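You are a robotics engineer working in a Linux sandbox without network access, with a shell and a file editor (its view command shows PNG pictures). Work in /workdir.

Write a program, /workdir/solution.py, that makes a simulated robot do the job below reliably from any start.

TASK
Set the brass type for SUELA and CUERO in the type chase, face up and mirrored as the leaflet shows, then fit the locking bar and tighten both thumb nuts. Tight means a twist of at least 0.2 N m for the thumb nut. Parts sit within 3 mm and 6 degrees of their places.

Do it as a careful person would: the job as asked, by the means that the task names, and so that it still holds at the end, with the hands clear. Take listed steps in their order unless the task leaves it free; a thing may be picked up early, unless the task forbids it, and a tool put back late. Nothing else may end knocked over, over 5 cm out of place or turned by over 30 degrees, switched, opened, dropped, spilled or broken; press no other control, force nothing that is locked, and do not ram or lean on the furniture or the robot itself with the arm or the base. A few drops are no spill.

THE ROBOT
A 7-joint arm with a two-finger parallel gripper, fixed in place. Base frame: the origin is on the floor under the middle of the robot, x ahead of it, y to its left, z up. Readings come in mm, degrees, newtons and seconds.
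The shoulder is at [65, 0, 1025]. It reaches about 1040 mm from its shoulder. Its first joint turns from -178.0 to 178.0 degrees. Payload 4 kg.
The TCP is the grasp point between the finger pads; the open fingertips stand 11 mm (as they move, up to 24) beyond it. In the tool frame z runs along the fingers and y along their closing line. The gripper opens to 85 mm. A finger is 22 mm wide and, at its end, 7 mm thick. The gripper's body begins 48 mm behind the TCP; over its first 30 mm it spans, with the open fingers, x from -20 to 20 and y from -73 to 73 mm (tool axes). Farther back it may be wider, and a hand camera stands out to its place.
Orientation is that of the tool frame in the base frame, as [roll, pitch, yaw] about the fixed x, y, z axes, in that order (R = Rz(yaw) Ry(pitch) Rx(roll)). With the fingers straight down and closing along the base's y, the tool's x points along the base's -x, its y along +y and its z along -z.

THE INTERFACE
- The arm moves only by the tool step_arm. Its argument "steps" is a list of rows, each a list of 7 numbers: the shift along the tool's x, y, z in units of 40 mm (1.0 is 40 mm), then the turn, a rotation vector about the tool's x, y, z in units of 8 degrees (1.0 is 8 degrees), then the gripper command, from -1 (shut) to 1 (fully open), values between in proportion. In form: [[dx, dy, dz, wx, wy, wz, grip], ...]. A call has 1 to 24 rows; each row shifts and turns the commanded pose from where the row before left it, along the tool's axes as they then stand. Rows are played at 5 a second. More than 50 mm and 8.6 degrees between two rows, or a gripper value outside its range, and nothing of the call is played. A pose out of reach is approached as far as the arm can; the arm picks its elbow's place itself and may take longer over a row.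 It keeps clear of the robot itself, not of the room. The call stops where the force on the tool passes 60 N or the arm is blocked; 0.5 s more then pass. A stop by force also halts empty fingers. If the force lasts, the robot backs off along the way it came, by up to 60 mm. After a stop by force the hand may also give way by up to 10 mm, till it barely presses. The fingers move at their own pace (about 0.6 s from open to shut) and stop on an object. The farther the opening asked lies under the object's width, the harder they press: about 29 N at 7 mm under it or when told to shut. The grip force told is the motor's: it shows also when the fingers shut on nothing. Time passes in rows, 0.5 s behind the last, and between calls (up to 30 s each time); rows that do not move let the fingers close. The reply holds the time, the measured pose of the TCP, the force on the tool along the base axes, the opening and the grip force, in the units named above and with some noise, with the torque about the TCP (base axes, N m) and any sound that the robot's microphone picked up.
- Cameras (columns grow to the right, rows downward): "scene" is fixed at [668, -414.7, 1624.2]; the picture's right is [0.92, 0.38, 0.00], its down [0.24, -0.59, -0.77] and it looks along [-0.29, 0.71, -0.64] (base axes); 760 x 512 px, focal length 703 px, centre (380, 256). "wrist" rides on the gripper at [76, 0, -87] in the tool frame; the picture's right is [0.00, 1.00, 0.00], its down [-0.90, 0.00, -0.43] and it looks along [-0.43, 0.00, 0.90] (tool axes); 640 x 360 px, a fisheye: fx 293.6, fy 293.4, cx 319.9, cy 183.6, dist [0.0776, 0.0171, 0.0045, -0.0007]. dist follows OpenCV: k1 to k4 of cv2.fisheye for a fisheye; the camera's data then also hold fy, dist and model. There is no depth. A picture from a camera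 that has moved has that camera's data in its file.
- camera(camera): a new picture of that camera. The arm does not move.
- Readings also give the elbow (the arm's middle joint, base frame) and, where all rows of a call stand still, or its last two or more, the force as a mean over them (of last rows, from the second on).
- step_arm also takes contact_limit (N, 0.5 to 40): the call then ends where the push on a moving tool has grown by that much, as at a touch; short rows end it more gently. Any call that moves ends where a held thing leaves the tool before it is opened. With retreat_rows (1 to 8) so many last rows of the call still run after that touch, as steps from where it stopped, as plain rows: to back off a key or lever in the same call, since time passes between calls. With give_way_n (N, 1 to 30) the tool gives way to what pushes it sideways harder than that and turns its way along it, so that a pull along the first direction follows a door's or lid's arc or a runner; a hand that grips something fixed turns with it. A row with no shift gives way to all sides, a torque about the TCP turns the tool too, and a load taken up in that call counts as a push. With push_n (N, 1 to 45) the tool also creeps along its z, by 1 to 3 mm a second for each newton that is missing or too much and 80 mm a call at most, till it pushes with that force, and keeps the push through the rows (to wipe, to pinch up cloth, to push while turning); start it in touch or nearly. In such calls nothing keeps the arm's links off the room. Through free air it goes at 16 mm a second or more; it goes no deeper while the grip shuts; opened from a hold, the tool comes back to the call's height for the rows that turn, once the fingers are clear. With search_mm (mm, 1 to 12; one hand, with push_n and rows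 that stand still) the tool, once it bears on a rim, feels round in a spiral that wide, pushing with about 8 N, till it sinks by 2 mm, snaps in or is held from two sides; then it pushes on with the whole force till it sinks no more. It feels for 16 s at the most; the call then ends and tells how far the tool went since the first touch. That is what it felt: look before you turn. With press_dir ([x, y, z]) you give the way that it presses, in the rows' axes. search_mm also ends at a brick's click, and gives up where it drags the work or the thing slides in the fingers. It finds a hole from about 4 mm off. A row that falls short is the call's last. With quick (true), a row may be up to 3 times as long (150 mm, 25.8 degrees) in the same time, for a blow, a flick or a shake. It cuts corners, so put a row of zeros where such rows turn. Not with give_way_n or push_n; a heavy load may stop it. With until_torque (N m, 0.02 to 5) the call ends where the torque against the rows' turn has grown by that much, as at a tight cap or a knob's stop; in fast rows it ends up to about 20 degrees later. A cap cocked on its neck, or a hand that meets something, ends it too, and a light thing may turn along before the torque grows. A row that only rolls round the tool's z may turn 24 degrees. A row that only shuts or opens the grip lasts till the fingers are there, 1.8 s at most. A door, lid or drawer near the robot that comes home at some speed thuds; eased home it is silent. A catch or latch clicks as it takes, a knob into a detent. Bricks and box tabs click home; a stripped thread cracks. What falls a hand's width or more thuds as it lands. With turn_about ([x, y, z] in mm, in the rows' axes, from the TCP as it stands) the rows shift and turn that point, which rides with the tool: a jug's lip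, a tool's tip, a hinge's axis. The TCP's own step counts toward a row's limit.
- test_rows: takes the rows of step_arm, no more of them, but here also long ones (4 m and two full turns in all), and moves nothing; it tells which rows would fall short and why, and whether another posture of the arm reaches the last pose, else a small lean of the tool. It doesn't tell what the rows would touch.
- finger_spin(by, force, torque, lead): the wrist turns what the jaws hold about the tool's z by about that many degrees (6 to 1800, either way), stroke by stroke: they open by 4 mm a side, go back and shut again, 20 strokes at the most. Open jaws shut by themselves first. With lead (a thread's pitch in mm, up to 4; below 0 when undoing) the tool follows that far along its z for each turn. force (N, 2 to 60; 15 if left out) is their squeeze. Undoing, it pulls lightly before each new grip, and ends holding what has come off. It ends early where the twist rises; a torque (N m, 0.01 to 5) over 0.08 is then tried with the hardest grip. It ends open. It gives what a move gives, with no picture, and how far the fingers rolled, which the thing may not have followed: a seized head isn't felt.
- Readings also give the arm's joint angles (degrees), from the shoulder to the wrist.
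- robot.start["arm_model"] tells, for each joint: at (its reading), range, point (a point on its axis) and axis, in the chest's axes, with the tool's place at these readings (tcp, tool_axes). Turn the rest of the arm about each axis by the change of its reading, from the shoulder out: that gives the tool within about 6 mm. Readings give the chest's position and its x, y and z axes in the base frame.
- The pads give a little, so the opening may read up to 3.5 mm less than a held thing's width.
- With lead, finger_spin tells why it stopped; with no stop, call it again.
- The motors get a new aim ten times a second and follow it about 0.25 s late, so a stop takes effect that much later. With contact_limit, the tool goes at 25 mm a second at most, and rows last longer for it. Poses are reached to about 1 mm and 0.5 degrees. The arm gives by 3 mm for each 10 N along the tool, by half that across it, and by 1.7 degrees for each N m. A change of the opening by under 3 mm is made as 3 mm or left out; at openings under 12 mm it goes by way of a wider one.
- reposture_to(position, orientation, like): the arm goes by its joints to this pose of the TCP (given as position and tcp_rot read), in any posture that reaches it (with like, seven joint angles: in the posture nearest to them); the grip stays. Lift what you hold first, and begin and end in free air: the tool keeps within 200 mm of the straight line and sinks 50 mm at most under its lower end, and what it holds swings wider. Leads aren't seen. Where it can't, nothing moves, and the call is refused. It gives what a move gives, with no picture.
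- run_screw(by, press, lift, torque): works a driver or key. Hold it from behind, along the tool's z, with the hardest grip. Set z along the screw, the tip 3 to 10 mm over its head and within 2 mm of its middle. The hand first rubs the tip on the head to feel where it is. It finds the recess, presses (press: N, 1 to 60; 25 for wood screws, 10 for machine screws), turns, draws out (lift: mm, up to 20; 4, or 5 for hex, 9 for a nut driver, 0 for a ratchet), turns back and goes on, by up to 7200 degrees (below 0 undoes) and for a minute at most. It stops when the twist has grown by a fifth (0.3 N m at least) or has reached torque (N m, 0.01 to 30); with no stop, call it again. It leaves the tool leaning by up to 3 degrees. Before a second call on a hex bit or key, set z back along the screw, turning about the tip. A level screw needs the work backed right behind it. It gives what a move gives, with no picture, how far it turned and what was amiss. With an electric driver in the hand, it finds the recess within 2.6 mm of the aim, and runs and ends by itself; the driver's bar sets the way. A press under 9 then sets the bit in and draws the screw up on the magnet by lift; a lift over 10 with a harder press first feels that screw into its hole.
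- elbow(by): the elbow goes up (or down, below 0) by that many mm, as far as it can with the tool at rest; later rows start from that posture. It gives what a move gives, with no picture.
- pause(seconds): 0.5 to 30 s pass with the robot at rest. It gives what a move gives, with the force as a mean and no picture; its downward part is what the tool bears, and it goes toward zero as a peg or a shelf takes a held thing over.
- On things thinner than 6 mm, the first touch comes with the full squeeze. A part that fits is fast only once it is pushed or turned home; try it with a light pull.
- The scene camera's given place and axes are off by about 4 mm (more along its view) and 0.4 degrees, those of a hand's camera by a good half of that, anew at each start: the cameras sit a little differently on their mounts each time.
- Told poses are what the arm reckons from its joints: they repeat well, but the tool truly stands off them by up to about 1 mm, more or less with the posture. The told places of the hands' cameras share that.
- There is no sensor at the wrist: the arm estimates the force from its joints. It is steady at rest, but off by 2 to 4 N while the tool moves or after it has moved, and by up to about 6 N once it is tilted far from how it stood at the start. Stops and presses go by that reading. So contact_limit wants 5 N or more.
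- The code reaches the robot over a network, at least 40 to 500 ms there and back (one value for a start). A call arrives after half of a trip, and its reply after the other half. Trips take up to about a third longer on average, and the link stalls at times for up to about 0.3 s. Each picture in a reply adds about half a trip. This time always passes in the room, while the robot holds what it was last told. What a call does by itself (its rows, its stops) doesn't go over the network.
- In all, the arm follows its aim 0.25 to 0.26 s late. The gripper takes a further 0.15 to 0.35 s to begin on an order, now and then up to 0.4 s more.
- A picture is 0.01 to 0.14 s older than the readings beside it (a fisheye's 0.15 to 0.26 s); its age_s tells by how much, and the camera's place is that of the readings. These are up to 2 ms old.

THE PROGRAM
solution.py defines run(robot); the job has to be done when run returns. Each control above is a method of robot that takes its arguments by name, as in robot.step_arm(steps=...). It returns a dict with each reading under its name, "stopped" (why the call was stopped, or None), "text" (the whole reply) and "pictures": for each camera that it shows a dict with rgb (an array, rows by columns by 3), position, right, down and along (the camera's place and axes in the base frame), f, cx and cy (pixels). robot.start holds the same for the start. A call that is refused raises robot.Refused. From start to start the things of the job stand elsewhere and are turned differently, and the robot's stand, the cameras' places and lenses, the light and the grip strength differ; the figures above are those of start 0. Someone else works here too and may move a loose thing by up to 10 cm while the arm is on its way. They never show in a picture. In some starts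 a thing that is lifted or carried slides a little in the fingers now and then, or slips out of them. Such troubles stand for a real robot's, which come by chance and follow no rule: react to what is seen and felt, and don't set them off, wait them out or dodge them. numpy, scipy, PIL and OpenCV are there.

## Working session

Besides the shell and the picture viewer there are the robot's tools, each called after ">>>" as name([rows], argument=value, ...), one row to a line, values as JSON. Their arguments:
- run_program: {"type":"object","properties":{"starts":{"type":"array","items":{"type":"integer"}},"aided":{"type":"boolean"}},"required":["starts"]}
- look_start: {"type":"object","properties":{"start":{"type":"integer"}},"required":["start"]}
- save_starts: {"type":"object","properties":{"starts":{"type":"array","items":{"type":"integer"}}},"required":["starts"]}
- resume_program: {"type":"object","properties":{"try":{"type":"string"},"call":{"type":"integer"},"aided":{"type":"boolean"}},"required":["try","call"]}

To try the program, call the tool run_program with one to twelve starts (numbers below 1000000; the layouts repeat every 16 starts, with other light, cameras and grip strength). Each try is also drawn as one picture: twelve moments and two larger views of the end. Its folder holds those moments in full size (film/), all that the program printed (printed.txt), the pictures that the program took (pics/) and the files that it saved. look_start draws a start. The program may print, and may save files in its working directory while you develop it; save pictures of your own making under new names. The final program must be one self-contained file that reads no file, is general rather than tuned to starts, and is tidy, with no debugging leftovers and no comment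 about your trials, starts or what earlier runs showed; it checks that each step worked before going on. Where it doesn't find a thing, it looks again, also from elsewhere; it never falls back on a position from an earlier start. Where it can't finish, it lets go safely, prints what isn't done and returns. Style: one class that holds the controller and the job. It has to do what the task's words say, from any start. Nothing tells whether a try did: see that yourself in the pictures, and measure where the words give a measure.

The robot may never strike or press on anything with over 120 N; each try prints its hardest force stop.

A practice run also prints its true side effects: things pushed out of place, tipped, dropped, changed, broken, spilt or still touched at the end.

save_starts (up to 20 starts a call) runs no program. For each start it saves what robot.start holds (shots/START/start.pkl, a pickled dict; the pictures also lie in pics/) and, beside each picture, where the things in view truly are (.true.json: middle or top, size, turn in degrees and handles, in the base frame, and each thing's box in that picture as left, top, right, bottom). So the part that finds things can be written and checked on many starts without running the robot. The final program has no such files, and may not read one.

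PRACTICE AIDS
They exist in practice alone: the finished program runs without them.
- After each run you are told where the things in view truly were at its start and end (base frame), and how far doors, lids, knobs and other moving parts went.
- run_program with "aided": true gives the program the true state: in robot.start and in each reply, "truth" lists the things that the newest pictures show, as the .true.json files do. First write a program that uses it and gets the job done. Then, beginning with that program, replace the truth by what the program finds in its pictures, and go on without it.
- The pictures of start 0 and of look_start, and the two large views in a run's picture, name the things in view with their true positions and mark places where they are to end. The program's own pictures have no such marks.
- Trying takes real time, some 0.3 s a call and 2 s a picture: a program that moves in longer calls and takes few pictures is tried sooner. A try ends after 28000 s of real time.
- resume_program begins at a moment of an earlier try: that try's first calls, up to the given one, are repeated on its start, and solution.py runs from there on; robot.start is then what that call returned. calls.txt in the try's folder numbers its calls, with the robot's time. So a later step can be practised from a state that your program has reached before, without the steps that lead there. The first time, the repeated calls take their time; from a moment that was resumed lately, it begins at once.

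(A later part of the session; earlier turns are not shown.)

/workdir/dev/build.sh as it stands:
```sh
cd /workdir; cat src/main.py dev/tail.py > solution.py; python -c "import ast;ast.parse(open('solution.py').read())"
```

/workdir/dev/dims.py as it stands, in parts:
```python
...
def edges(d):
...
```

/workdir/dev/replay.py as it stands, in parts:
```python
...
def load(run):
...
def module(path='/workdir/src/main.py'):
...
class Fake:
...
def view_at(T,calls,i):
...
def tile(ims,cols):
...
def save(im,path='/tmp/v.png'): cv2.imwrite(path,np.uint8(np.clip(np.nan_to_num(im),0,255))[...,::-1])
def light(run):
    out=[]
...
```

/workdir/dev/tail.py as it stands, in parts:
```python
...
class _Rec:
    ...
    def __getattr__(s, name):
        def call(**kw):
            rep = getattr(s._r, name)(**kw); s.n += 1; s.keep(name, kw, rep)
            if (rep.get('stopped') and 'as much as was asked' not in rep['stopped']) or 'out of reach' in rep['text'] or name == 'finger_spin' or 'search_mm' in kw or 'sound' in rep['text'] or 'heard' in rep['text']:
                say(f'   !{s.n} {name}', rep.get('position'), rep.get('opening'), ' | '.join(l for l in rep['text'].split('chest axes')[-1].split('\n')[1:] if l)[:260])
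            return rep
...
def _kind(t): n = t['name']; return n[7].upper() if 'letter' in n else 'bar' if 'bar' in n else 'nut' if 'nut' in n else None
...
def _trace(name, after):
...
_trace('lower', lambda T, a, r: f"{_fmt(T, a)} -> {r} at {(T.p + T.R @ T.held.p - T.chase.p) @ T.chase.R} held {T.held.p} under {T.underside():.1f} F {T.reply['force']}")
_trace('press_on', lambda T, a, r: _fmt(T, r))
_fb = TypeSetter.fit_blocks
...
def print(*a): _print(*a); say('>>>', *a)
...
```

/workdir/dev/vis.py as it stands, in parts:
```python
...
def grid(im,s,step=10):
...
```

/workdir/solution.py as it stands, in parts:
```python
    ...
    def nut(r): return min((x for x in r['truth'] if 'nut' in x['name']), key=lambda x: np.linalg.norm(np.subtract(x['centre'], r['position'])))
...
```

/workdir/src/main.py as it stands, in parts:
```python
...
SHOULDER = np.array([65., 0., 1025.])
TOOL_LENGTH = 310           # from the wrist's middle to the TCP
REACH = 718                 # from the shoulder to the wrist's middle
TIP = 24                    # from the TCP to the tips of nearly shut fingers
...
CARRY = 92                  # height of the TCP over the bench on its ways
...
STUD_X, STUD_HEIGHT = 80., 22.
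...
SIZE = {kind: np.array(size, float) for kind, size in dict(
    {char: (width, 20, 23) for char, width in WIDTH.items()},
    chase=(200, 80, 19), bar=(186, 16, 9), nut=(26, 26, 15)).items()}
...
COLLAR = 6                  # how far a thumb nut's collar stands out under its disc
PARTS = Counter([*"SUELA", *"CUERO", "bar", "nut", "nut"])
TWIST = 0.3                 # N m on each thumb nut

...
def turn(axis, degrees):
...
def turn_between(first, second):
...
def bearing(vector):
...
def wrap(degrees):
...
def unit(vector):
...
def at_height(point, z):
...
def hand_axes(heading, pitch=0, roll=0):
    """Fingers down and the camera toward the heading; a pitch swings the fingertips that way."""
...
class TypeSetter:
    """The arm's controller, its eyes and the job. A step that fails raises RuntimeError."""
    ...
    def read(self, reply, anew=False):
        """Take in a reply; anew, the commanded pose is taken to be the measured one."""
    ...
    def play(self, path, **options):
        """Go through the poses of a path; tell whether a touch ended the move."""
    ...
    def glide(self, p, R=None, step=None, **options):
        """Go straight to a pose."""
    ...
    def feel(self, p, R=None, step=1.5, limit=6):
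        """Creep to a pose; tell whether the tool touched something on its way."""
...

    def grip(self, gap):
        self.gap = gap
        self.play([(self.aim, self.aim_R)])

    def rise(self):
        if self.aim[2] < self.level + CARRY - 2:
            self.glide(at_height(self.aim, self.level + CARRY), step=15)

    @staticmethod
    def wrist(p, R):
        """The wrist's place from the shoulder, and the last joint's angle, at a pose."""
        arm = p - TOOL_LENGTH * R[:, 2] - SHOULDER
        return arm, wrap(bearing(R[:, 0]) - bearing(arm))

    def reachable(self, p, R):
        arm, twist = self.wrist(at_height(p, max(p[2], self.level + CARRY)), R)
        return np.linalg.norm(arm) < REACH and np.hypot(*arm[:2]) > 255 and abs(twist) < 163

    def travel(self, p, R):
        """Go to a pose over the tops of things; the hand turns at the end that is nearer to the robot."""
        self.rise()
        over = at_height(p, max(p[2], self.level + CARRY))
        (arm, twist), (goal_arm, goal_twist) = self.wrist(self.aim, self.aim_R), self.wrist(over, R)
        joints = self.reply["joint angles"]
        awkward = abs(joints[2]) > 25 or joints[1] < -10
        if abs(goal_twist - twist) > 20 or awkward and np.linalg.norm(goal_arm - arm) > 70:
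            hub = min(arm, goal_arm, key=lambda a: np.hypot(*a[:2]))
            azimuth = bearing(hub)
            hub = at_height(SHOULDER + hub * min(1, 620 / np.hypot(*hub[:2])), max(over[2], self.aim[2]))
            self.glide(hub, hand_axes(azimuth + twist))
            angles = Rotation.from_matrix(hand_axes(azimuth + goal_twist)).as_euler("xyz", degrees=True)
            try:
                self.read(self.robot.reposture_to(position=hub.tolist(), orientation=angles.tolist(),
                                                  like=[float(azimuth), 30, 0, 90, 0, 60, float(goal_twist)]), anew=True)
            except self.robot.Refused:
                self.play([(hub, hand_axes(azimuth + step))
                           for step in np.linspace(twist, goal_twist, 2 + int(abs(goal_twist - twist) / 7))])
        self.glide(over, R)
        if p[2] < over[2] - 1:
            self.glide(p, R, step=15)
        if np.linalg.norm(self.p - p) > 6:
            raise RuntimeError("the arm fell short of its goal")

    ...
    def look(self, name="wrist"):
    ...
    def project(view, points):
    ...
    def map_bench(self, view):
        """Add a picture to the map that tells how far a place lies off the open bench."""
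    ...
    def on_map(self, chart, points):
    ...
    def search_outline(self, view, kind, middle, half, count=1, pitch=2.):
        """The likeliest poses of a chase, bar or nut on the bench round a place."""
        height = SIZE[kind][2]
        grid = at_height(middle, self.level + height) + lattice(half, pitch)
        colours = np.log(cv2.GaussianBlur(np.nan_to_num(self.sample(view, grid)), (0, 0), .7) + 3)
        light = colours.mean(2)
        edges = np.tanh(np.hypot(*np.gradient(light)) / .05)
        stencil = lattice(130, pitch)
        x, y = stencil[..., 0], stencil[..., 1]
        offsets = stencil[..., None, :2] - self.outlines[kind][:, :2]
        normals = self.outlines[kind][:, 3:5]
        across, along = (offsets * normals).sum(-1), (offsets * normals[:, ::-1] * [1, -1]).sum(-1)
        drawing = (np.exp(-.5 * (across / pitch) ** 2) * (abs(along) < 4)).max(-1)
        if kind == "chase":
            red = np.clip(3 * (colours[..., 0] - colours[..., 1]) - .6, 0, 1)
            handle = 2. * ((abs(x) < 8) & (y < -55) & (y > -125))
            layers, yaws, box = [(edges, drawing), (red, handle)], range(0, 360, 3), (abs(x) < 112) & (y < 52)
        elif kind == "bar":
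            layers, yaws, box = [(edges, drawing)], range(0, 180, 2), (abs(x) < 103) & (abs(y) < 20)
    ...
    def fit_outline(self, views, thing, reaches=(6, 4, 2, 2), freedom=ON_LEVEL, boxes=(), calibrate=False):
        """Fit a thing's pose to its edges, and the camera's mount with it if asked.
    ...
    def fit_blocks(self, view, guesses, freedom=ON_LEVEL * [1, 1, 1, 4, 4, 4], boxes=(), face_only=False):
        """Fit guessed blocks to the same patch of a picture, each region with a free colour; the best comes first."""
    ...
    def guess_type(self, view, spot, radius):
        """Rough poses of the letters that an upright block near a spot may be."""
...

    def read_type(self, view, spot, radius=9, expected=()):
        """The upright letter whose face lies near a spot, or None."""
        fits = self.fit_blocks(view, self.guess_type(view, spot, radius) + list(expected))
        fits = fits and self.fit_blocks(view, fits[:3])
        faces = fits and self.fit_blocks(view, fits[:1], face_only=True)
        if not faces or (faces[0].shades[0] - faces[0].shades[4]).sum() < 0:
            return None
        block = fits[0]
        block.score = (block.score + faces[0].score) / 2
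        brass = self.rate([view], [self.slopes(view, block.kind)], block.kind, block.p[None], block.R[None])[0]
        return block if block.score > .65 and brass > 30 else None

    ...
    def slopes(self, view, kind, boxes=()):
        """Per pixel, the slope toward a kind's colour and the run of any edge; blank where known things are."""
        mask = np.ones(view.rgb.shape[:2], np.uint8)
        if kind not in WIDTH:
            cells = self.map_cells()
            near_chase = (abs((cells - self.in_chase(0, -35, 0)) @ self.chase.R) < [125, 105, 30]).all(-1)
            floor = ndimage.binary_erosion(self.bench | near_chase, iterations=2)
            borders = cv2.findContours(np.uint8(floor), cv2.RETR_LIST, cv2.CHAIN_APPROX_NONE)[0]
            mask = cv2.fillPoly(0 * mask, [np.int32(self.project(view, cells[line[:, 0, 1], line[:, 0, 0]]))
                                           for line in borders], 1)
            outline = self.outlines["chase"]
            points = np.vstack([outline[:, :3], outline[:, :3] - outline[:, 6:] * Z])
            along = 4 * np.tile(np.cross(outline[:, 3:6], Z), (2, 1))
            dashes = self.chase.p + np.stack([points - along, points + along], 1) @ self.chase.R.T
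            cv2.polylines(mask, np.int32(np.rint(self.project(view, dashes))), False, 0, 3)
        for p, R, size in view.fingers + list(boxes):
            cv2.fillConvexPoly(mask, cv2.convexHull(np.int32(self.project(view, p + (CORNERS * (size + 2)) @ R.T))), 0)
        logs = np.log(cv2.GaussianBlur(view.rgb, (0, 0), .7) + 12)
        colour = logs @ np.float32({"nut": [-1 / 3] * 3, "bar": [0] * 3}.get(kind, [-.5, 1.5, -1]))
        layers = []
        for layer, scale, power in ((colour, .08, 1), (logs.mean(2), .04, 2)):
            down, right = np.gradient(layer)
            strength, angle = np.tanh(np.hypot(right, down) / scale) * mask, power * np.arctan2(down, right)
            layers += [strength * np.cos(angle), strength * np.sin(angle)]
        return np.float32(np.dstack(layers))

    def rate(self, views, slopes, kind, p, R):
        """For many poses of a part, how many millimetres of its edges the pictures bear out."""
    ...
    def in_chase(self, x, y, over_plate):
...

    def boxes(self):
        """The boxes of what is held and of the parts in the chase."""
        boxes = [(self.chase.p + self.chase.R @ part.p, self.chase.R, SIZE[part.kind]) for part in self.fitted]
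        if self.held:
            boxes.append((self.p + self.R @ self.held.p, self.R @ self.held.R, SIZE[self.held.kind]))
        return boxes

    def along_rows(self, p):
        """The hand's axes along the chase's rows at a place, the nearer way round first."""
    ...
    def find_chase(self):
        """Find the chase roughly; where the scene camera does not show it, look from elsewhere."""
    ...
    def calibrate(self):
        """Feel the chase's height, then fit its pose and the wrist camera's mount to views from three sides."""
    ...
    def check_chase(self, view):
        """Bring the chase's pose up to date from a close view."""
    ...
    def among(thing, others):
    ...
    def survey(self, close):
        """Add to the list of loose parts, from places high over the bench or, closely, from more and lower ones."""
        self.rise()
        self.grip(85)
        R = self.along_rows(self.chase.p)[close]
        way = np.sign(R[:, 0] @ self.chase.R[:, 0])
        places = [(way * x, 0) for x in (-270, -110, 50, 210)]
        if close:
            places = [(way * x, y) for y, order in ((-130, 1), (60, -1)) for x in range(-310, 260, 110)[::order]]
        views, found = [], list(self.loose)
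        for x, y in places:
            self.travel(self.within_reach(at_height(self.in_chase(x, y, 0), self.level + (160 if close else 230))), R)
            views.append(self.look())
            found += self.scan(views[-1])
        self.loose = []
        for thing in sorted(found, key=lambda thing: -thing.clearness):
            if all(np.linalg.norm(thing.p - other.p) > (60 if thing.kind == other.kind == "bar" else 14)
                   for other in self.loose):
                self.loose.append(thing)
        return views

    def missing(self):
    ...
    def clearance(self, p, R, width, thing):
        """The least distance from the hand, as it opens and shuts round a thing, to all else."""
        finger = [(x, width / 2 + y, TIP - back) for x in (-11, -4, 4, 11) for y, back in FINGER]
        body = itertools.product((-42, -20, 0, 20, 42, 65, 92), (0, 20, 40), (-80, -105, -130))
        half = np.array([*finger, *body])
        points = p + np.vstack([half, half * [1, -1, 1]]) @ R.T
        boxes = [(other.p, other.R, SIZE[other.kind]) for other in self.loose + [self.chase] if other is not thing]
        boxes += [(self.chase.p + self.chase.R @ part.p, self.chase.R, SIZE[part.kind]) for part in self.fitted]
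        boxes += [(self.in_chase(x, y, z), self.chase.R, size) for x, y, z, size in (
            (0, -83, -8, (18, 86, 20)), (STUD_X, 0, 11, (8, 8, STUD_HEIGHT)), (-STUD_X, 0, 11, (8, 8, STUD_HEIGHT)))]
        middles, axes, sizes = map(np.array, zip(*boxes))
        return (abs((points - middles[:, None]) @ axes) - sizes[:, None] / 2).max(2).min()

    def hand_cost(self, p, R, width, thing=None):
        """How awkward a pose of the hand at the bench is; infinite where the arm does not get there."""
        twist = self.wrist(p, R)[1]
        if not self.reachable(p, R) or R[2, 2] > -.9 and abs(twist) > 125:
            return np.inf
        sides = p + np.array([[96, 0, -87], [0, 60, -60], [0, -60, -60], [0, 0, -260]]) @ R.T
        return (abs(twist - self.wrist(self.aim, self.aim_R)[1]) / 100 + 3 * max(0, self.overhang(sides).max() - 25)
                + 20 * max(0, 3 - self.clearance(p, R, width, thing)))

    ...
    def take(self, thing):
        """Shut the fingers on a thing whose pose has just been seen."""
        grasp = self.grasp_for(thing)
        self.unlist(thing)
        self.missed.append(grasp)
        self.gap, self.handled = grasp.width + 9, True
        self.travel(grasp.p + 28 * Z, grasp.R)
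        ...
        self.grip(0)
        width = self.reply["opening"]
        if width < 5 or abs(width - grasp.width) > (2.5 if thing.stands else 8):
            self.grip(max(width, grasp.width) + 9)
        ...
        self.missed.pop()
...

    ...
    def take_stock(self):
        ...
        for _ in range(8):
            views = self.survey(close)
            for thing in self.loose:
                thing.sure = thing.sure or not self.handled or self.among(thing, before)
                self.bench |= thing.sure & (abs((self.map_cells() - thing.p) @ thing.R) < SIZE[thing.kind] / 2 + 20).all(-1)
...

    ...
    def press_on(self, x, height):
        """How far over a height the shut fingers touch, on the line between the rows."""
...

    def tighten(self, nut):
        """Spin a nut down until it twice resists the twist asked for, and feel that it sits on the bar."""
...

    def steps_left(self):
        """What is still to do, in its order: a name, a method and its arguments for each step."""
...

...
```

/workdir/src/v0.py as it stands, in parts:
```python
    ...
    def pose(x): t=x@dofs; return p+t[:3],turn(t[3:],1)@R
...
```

```bash
cd /workdir; cat > dev/state.py <<'E'
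import sys; sys.path.insert(0,'/workdir/dev')
from replay import *
import os
def state(run, m, upto=None):
    """A controller calibrated as in that run, with the first survey's map; calls with lazily decoded pictures."""
    calls=light(run)
    class Lazy(dict):
        def __getitem__(s,k):
            v=dict.__getitem__(s,k); return cv2.imdecode(v,1) if k=='rgb' else v
    for n,k,r in calls:
        if r.get('pictures'): r['pictures']={c:Lazy(v) for c,v in r['pictures'].items()}
    cache=f'/tmp/st_{run}.pkl'
    if not os.path.exists(cache):
        m0=module(glob.glob(f'/workdir/runs/{run}*')[0]+'/solution.py'); T=m0.TypeSetter(Fake(calls)); T.find_chase(); T.calibrate(); i=T.robot.i
        idx=[j for j in range(i+1,len(calls)) if calls[j][0]=='camera'][:4]
        for j in idx: T.map_bench(view_at(T,calls,j))
        pickle.dump({k:getattr(T,k) for k in 'mount level chase white bench off_bench map_middle back depth'.split()},open(cache,'wb'))
    T=m.TypeSetter(Fake(calls)); T.__dict__.update(pickle.load(open(cache,'rb'))); return T,calls
def cams(calls,a,b): return [j for j in range(a,min(b+1,len(calls))) if calls[j][0]=='camera']
def kind(t): n=t['name']; return n[7].upper() if 'letter' in n else 'bar' if 'locking bar' in n else 'nut' if 'thumb nut' in n else None
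def crop(T,v,p,half=32,zoom=3):
    c=T.project(v,np.array(p,float)); M=np.array([[zoom,0,zoom*(half-c[0])],[0,zoom,zoom*(half-c[1])]],float)
    return np.uint8(np.clip(cv2.warpAffine(v.rgb,M,(2*half*zoom,)*2,flags=cv2.INTER_CUBIC),0,255)).copy()
E
grep -n -B3 "U is not where" runs/021_start13/log.txt | cut -c1-200
cat > /tmp/a.py <<'E'
import sys; sys.path.insert(0,'/workdir/dev')
from state import *
m=module(); T,calls=state('021_start13',m)
i=cams(calls,520,530)[-1]; print(i); v=view_at(T,calls,i)
th=m.Record(kind='U',p=np.array([523,368,751.5]),R=m.turn(m.Z,39))
print([t for t in calls[i][2]['truth'] if kind(t)=='U'])
fits=T.fit_blocks(v,T.guess_type(v,th.p+11.5*m.Z,12)+[th]); print([(f.kind,round(f.score,2)) for f in fits]); fits=T.fit_blocks(v,fits[:3]); faces=T.fit_blocks(v,fits[:1],face_only=True); b=fits[0]
print(b.kind,b.p,b.score,faces[0].score,faces[0].shades[[0,4]],T.rate([v],[T.slopes(v,b.kind)],b.kind,b.p[None],b.R[None]))
ims=[np.uint8(v.rgb)]
T,calls=state('021_start8',m)
for i in cams(calls,29,43):
    v=view_at(T,calls,i); ims.append(np.uint8(v.rgb)); middle=v.p + v.R[:, 2] * (T.level - v.p[2]) / v.R[2, 2]
    print(i,v.p,[(g.p[:2],round(T.fit_outline([v],g,(4,2,2)).score,2)) for g in T.search_outline(v,'bar',middle,380,5)], round(T.fit_outline([v],m.Record(kind='bar',p=np.array([696,581,744.]),R=m.turn(m.Z,84)),(4,2,2)).score,2))
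save(tile(ims,2))
E
cd /tmp; python /tmp/a.py
```

```text
85-523 t939 seated C True packed 33.9 [ 32.93 -19.24  14.  ] yaw -0.8 s0.94
86-523 t939 set_letter ===== C [ 32.93 -19.    14.  ]
87-528 t947 recognise L[524.31 369.51 751.5 ] y37.1 s0.84 (err [ 91.3  46.5 -12.5] 82)
88:>>> Trouble: U is not where it was seen
528
[{'name': 'letter u type', 'centre': [523.0, 368.0, 752.0], 'size': [17.0, 20.0, 23.0], 'yaw': 39.0, 'tilt': 0, 'foot_top_z': [740.0, 763.0]}, {'name': 'letter u type', 'centre': [453.0, 302.0, 764.0], 'size': [17.0, 20.0, 23.0], 'yaw': -45.0, 'tilt': 0, 'foot_top_z': [752.0, 775.0]}]
[('L', np.float64(0.84)), ('U', np.float64(0.83)), ('U', np.float64(0.83)), ('C', np.float64(0.67)), ('A', np.float64(0.63)), ('T', np.float64(0.62)), ('A', np.float64(0.6)), ('A', np.float64(0.57)), ('R', np.float64(0.56))]
L [524.3 369.5 751.5] 0.8002745771751315 0.8848355104683757 [[ 0.04  0.04  0.03]
 [-0.02 -0.02 -0.02]] [63.89]
34 [ 617.56  114.93 1059.67] [(array([249.34, 124.57]), np.float64(0.35)), (array([249.34, 104.57]), np.float64(0.35)), (array([249.34,  70.57]), np.float64(0.39)), (array([249.34,  54.57]), np.float64(0.4)), (array([ 721.34, -407.43]), np.float64(0.0))] 0.0
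37 [ 618.01  274.74 1059.15] [(array([249.81, 282.35]), np.float64(0.24)), (array([249.81, 252.35]), np.float64(0.4)), (array([249.81, 230.35]), np.float64(0.36)), (array([249.81, 218.35]), np.float64(0.32)), (array([249.81, 190.35]), np.float64(0.3))] 0.0
40 [ 617.22  433.92 1058.86] [(array([538.68, 480.04]), np.float64(0.15)), (array([248.68, 444.04]), np.float64(0.26)), (array([710.68, -85.96]), np.float64(0.0)), (array([372.68, 502.04]), np.float64(0.22)), (array([426.68,  94.04]), np.float64(0.0))] 0.0
43 [ 544.82  525.62 1059.46] [(array([876.28, 323.33]), np.float64(0.42)), (array([258.28, 601.33]), np.float64(0.11)), (array([762.28, 589.33]), np.float64(0.1)), (array([302.28, 593.33]), np.float64(0.23)), (array([870.28, 303.33]), np.float64(0.47))] 0.75
```

View /tmp/v.png

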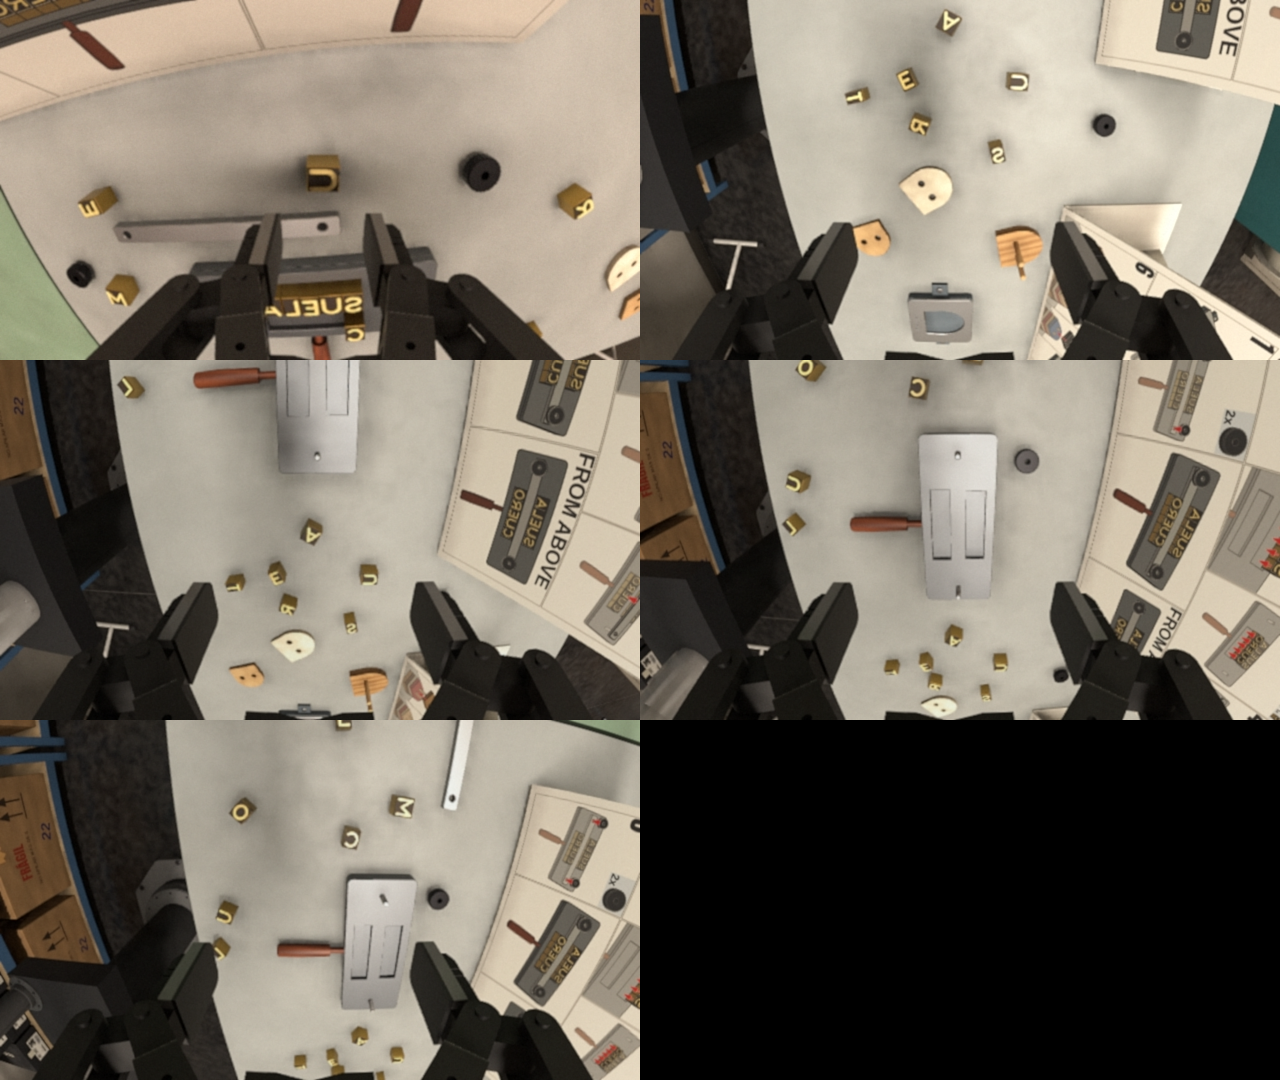

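```bash
cd /workdir; python - <<'E'
s=open('src/main.py').read()
def rep(a,b):
    global s
    assert s.count(a)==1,(s.count(a),a)
    s=s.replace(a,b)
def between(a,b,new):
    global s
    i=s.index(a); j=s.index(b,i); s=s[:i]+new+s[j:]
rep('''TOOL_LENGTH = 310 ''','''UPPER_ARM, FOREARM = 421, 314
TOOL_LENGTH = 310 ''')
rep('''TWIST = 0.3                 # N m on each thumb nut''','''TWIST = 0.23                # N m that each thumb nut has to resist, with a margin over the 0.2 asked for''')
rep('''    def grip(self, gap):
''','''    def roll(self, degrees, step=22, **options):
        """Roll the hand about its fingers."""
        angles = np.linspace(0, degrees, 2 + int(abs(degrees) / step))[1:]
        return self.play([(self.aim, self.aim_R @ turn(Z, angle)) for angle in angles], **options)

    def grip(self, gap):
''')
between('''    @staticmethod
    def wrist(p, R):''','''    def travel(self, p, R):''','''    @staticmethod
    def wrist(p, R):
        """The wrist's place from the shoulder, and the hand's heading from the arm's plane, at a pose."""
        arm = p - TOOL_LENGTH * R[:, 2] - SHOULDER
        return arm, wrap(bearing(R[:, 0]) - bearing(arm))

    def reachable(self, p, R):
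        """Whether the arm spans a pose, and a leaning hand keeps the last joint off its stops."""
        arm, twist = self.wrist(at_height(p, max(p[2], self.level + CARRY)), R)
        span = np.linalg.norm(arm)
        if span > REACH or np.hypot(*arm[:2]) < 255 or abs(twist) > 163:
            return False
        droop = np.arccos((span ** 2 + FOREARM ** 2 - UPPER_ARM ** 2) / (2 * span * FOREARM)) - np.arcsin(arm[2] / span)
        forearm = np.cos(droop) * unit(at_height(arm, 0)) - np.sin(droop) * Z
        return R[2, 2] < -.9 or max(abs(twist) + 15, abs(bearing(forearm @ R))) < 140

''')
rep('''        if np.linalg.norm(self.p - p) > 6:
''','''        if np.linalg.norm(self.p - p) > 6 or np.linalg.norm(turn_between(self.R, R)) > 4:
''')
rep("if not self.reachable(p, R) or R[2, 2] > -.9 and abs(twist) > 125:","if not self.reachable(p, R):")
# reading with a prior
rep('''    def read_type(self, view, spot, radius=9, expected=()):
        """The upright letter whose face lies near a spot, or None."""
        fits = self.fit_blocks(view, self.guess_type(view, spot, radius) + list(expected))
        fits = fits and self.fit_blocks(view, fits[:3])
''','''    def read_type(self, view, spot, radius=9, expected=()):
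        """The upright letter whose face lies near a spot, or None; an expected letter wins a near tie."""
        fits = self.guess_type(view, spot, radius) + list(expected)
        for count in (len(fits), 3):
            fits = fits and self.fit_blocks(view, fits[:count])
            fits.sort(key=lambda fit: -fit.score - .06 * any(fit.kind == block.kind for block in expected))
''')
# bar and nut candidates only on the bench
rep('''        edges = np.tanh(np.hypot(*np.gradient(light)) / .05)
''','''        edges = np.tanh(np.hypot(*np.gradient(light)) / .05)
        if kind == "bar":
            on_bench = self.on_map(self.off_bench, grid.reshape(-1, 3)).reshape(edges.shape) == 0
            edges *= ndimage.binary_erosion(on_bench, iterations=4)
''')
# handle
rep('''        boxes += [(self.in_chase(x, y, z), self.chase.R, size) for x, y, z, size in (
            (0, -83, -8, (18, 86, 20)), (STUD_X, 0, 11, (8, 8, STUD_HEIGHT)), (-STUD_X, 0, 11, (8, 8, STUD_HEIGHT)))]
        middles, axes, sizes = map(np.array, zip(*boxes))
''','''        boxes += [(self.in_chase(x, 0, STUD_HEIGHT / 2), self.chase.R, (9, 9, STUD_HEIGHT)) for x in (-STUD_X, STUD_X)]
        middles, axes, sizes = map(np.array, zip(self.handle(), *boxes))
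''')
rep('''    def boxes(self):
''','''    def handle(self):
        """The box of the chase's handle."""
        return self.in_chase(0, -84, -8), self.chase.R, np.array([20, 88, 22])

    def boxes(self):
''')
rep('''            cv2.polylines(mask, np.int32(np.rint(self.project(view, dashes))), False, 0, 3)
''','''            cv2.polylines(mask, np.int32(np.rint(self.project(view, dashes))), False, 0, 3)
            boxes = [*boxes, self.handle()]
''')
# survey looks toward the far end
rep('''        R = self.along_rows(self.chase.p)[close]
''','''        # The camera looks back from the hand's heading: first toward the end of the bench that is harder to reach.
        R = sorted(self.along_rows(self.chase.p), key=lambda R: R[:, 0] @ (self.chase.p - SHOULDER))[close]
''')
rep('''            views = self.survey(close)
''','''            views = self.survey(close)
            self.loose += [thing for thing in before if thing.kind in self.missing() and not self.among(thing, self.loose)]
''')
rep("if width < 5 or abs(width - grasp.width) > (2.5 if thing.stands else 8):","if width < 5 or abs(width - grasp.width) > (2.5 if thing.stands else 7 if thing.kind == \"nut\" else 5):")
between('''    def tighten(self, nut):''','''    def steps_left(self):''','''    def pinch_nut(self):
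        """Shut the fingers; tell whether a nut is between them."""
        self.grip(0)
        found = abs(self.reply["opening"] - SIZE["nut"][0]) < 2.5
        if not found:
            self.grip(38)
        return found

    def stroke(self, p, R, degrees, step):
        """Take the nut anew at a pose and turn it on; tell whether it resisted with the full twist."""
        self.grip(38)
        self.roll(min(0, wrap(bearing(self.aim_R[:, 0]) - bearing(R[:, 0]) + 90) - 90))
        self.glide(p, R)
        if not self.pinch_nut():
            raise RuntimeError("the fingers lost the nut")
        return self.roll(degrees, step, until_torque=TWIST)

    def tighten(self, nut):
        """Run a nut down, prove its twist with short slow turns, and feel that it sits on the bar."""
        x = nut.p[0]
        R = self.along_rows(self.in_chase(x, 0, 0))[0]
        self.rise()
        self.grip(38)
        self.travel(at_height(self.in_chase(x, 0, 0), self.level + CARRY) - 35 * R[:, 0], R)
        if not self.check_chase(self.look()):
            raise RuntimeError("the chase is not where it was seen")
        p = self.in_chase(x, 0, SIZE["bar"][2] + COLLAR + .5 + TIP)
        self.travel(p + 22 * Z, hand_axes(bearing(p - SHOULDER)))
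        self.roll(-85)
        R = hand_axes(bearing(p - SHOULDER) + 85)
        if self.feel(p, R, step=3, limit=12) and self.p[2] > p[2] + 4 or not self.pinch_nut():
            self.fitted = [part for part in self.fitted if part is not nut]
            raise RuntimeError("the nut is not on its stud")
        tight = any(self.stroke(p, R, 170, 22) and sum(self.stroke(p, R, 11, 2) for _ in range(3)) >= 2
                    for _ in range(24))
        self.grip(38)
        if not tight:
            raise RuntimeError("the nut does not get tight")
        if abs(self.press_on(x, SIZE["bar"][2] + SIZE["nut"][2])) > 1.5:
            raise RuntimeError("the nut does not sit on the bar")
        nut.tight = True

''')
open('src/main.py','w').write(s)
t=open('dev/tail.py').read()
t=t.replace("_trace('press_on',","""def _nut(T):
    tt = [t for t in T.robot.truth or [] if _kind(t) == 'nut']
    if not tt: return ''
    t = min(tt, key=lambda t: np.linalg.norm(T.p - t['centre'])); return f"nut {t['centre']} {t['yaw']}"
_trace('stroke', lambda T, a, r: f"{a[2]} {r} {_nut(T)} F {T.reply['force']} J {np.round(T.reply['joint angles'])}")
_trace('press_on',""").replace("'as much as was asked' not in rep['stopped'])","'as much as was asked' not in rep['stopped'] and 'torque grew' not in rep['stopped'])")
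open('dev/tail.py','w').write(t)
E
cd /tmp; python /tmp/a.py; cd /workdir; sh dev/build.sh
```

```text
528
[{'name': 'letter u type', 'centre': [523.0, 368.0, 752.0], 'size': [17.0, 20.0, 23.0], 'yaw': 39.0, 'tilt': 0, 'foot_top_z': [740.0, 763.0]}, {'name': 'letter u type', 'centre': [453.0, 302.0, 764.0], 'size': [17.0, 20.0, 23.0], 'yaw': -45.0, 'tilt': 0, 'foot_top_z': [752.0, 775.0]}]
[('L', np.float64(0.84)), ('U', np.float64(0.83)), ('U', np.float64(0.83)), ('C', np.float64(0.67)), ('A', np.float64(0.63)), ('T', np.float64(0.62)), ('A', np.float64(0.6)), ('A', np.float64(0.57)), ('R', np.float64(0.56))]
L [524.3 369.5 751.5] 0.8002745771751315 0.8848355104683757 [[ 0.04  0.04  0.03]
 [-0.02 -0.02 -0.02]] [63.89]
34 [ 617.56  114.93 1059.67] [(array([ 643.34, -403.43]), np.float64(0.0)), (array([ 559.34, -403.43]), np.float64(0.04)), (array([ 403.34, -221.43]), np.float64(0.0)), (array([ 433.34, -221.43]), np.float64(0.0)), (array([489.34, 178.57]), np.float64(0.0))] 0.0
37 [ 618.01  274.74 1059.15] [(array([ 555.81, -243.65]), np.float64(0.0)), (array([ 647.81, -243.65]), np.float64(0.0)), (array([433.81, -55.65]), np.float64(0.0)), (array([803.81,   4.35]), np.float64(0.0)), (array([571.81, 318.35]), np.float64(0.09))] 0.0
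40 [ 617.22  433.92 1058.86] [(array([554.68, -83.96]), np.float64(0.0)), (array([638.68, -83.96]), np.float64(0.0)), (array([538.68, 480.04]), np.float64(0.15)), (array([434.68, 110.04]), np.float64(0.0)), (array([702.68, 480.04]), np.float64(0.13))] 0.0
43 [ 544.82  525.62 1059.46] [(array([576.28,   7.33]), np.float64(0.0)), (array([480.28,   7.33]), np.float64(0.04)), (array([648.28, 573.33]), np.float64(0.16)), (array([514.28, 569.33]), np.float64(0.0)), (array([710.28, 187.33]), np.float64(0.0))] 0.75
```

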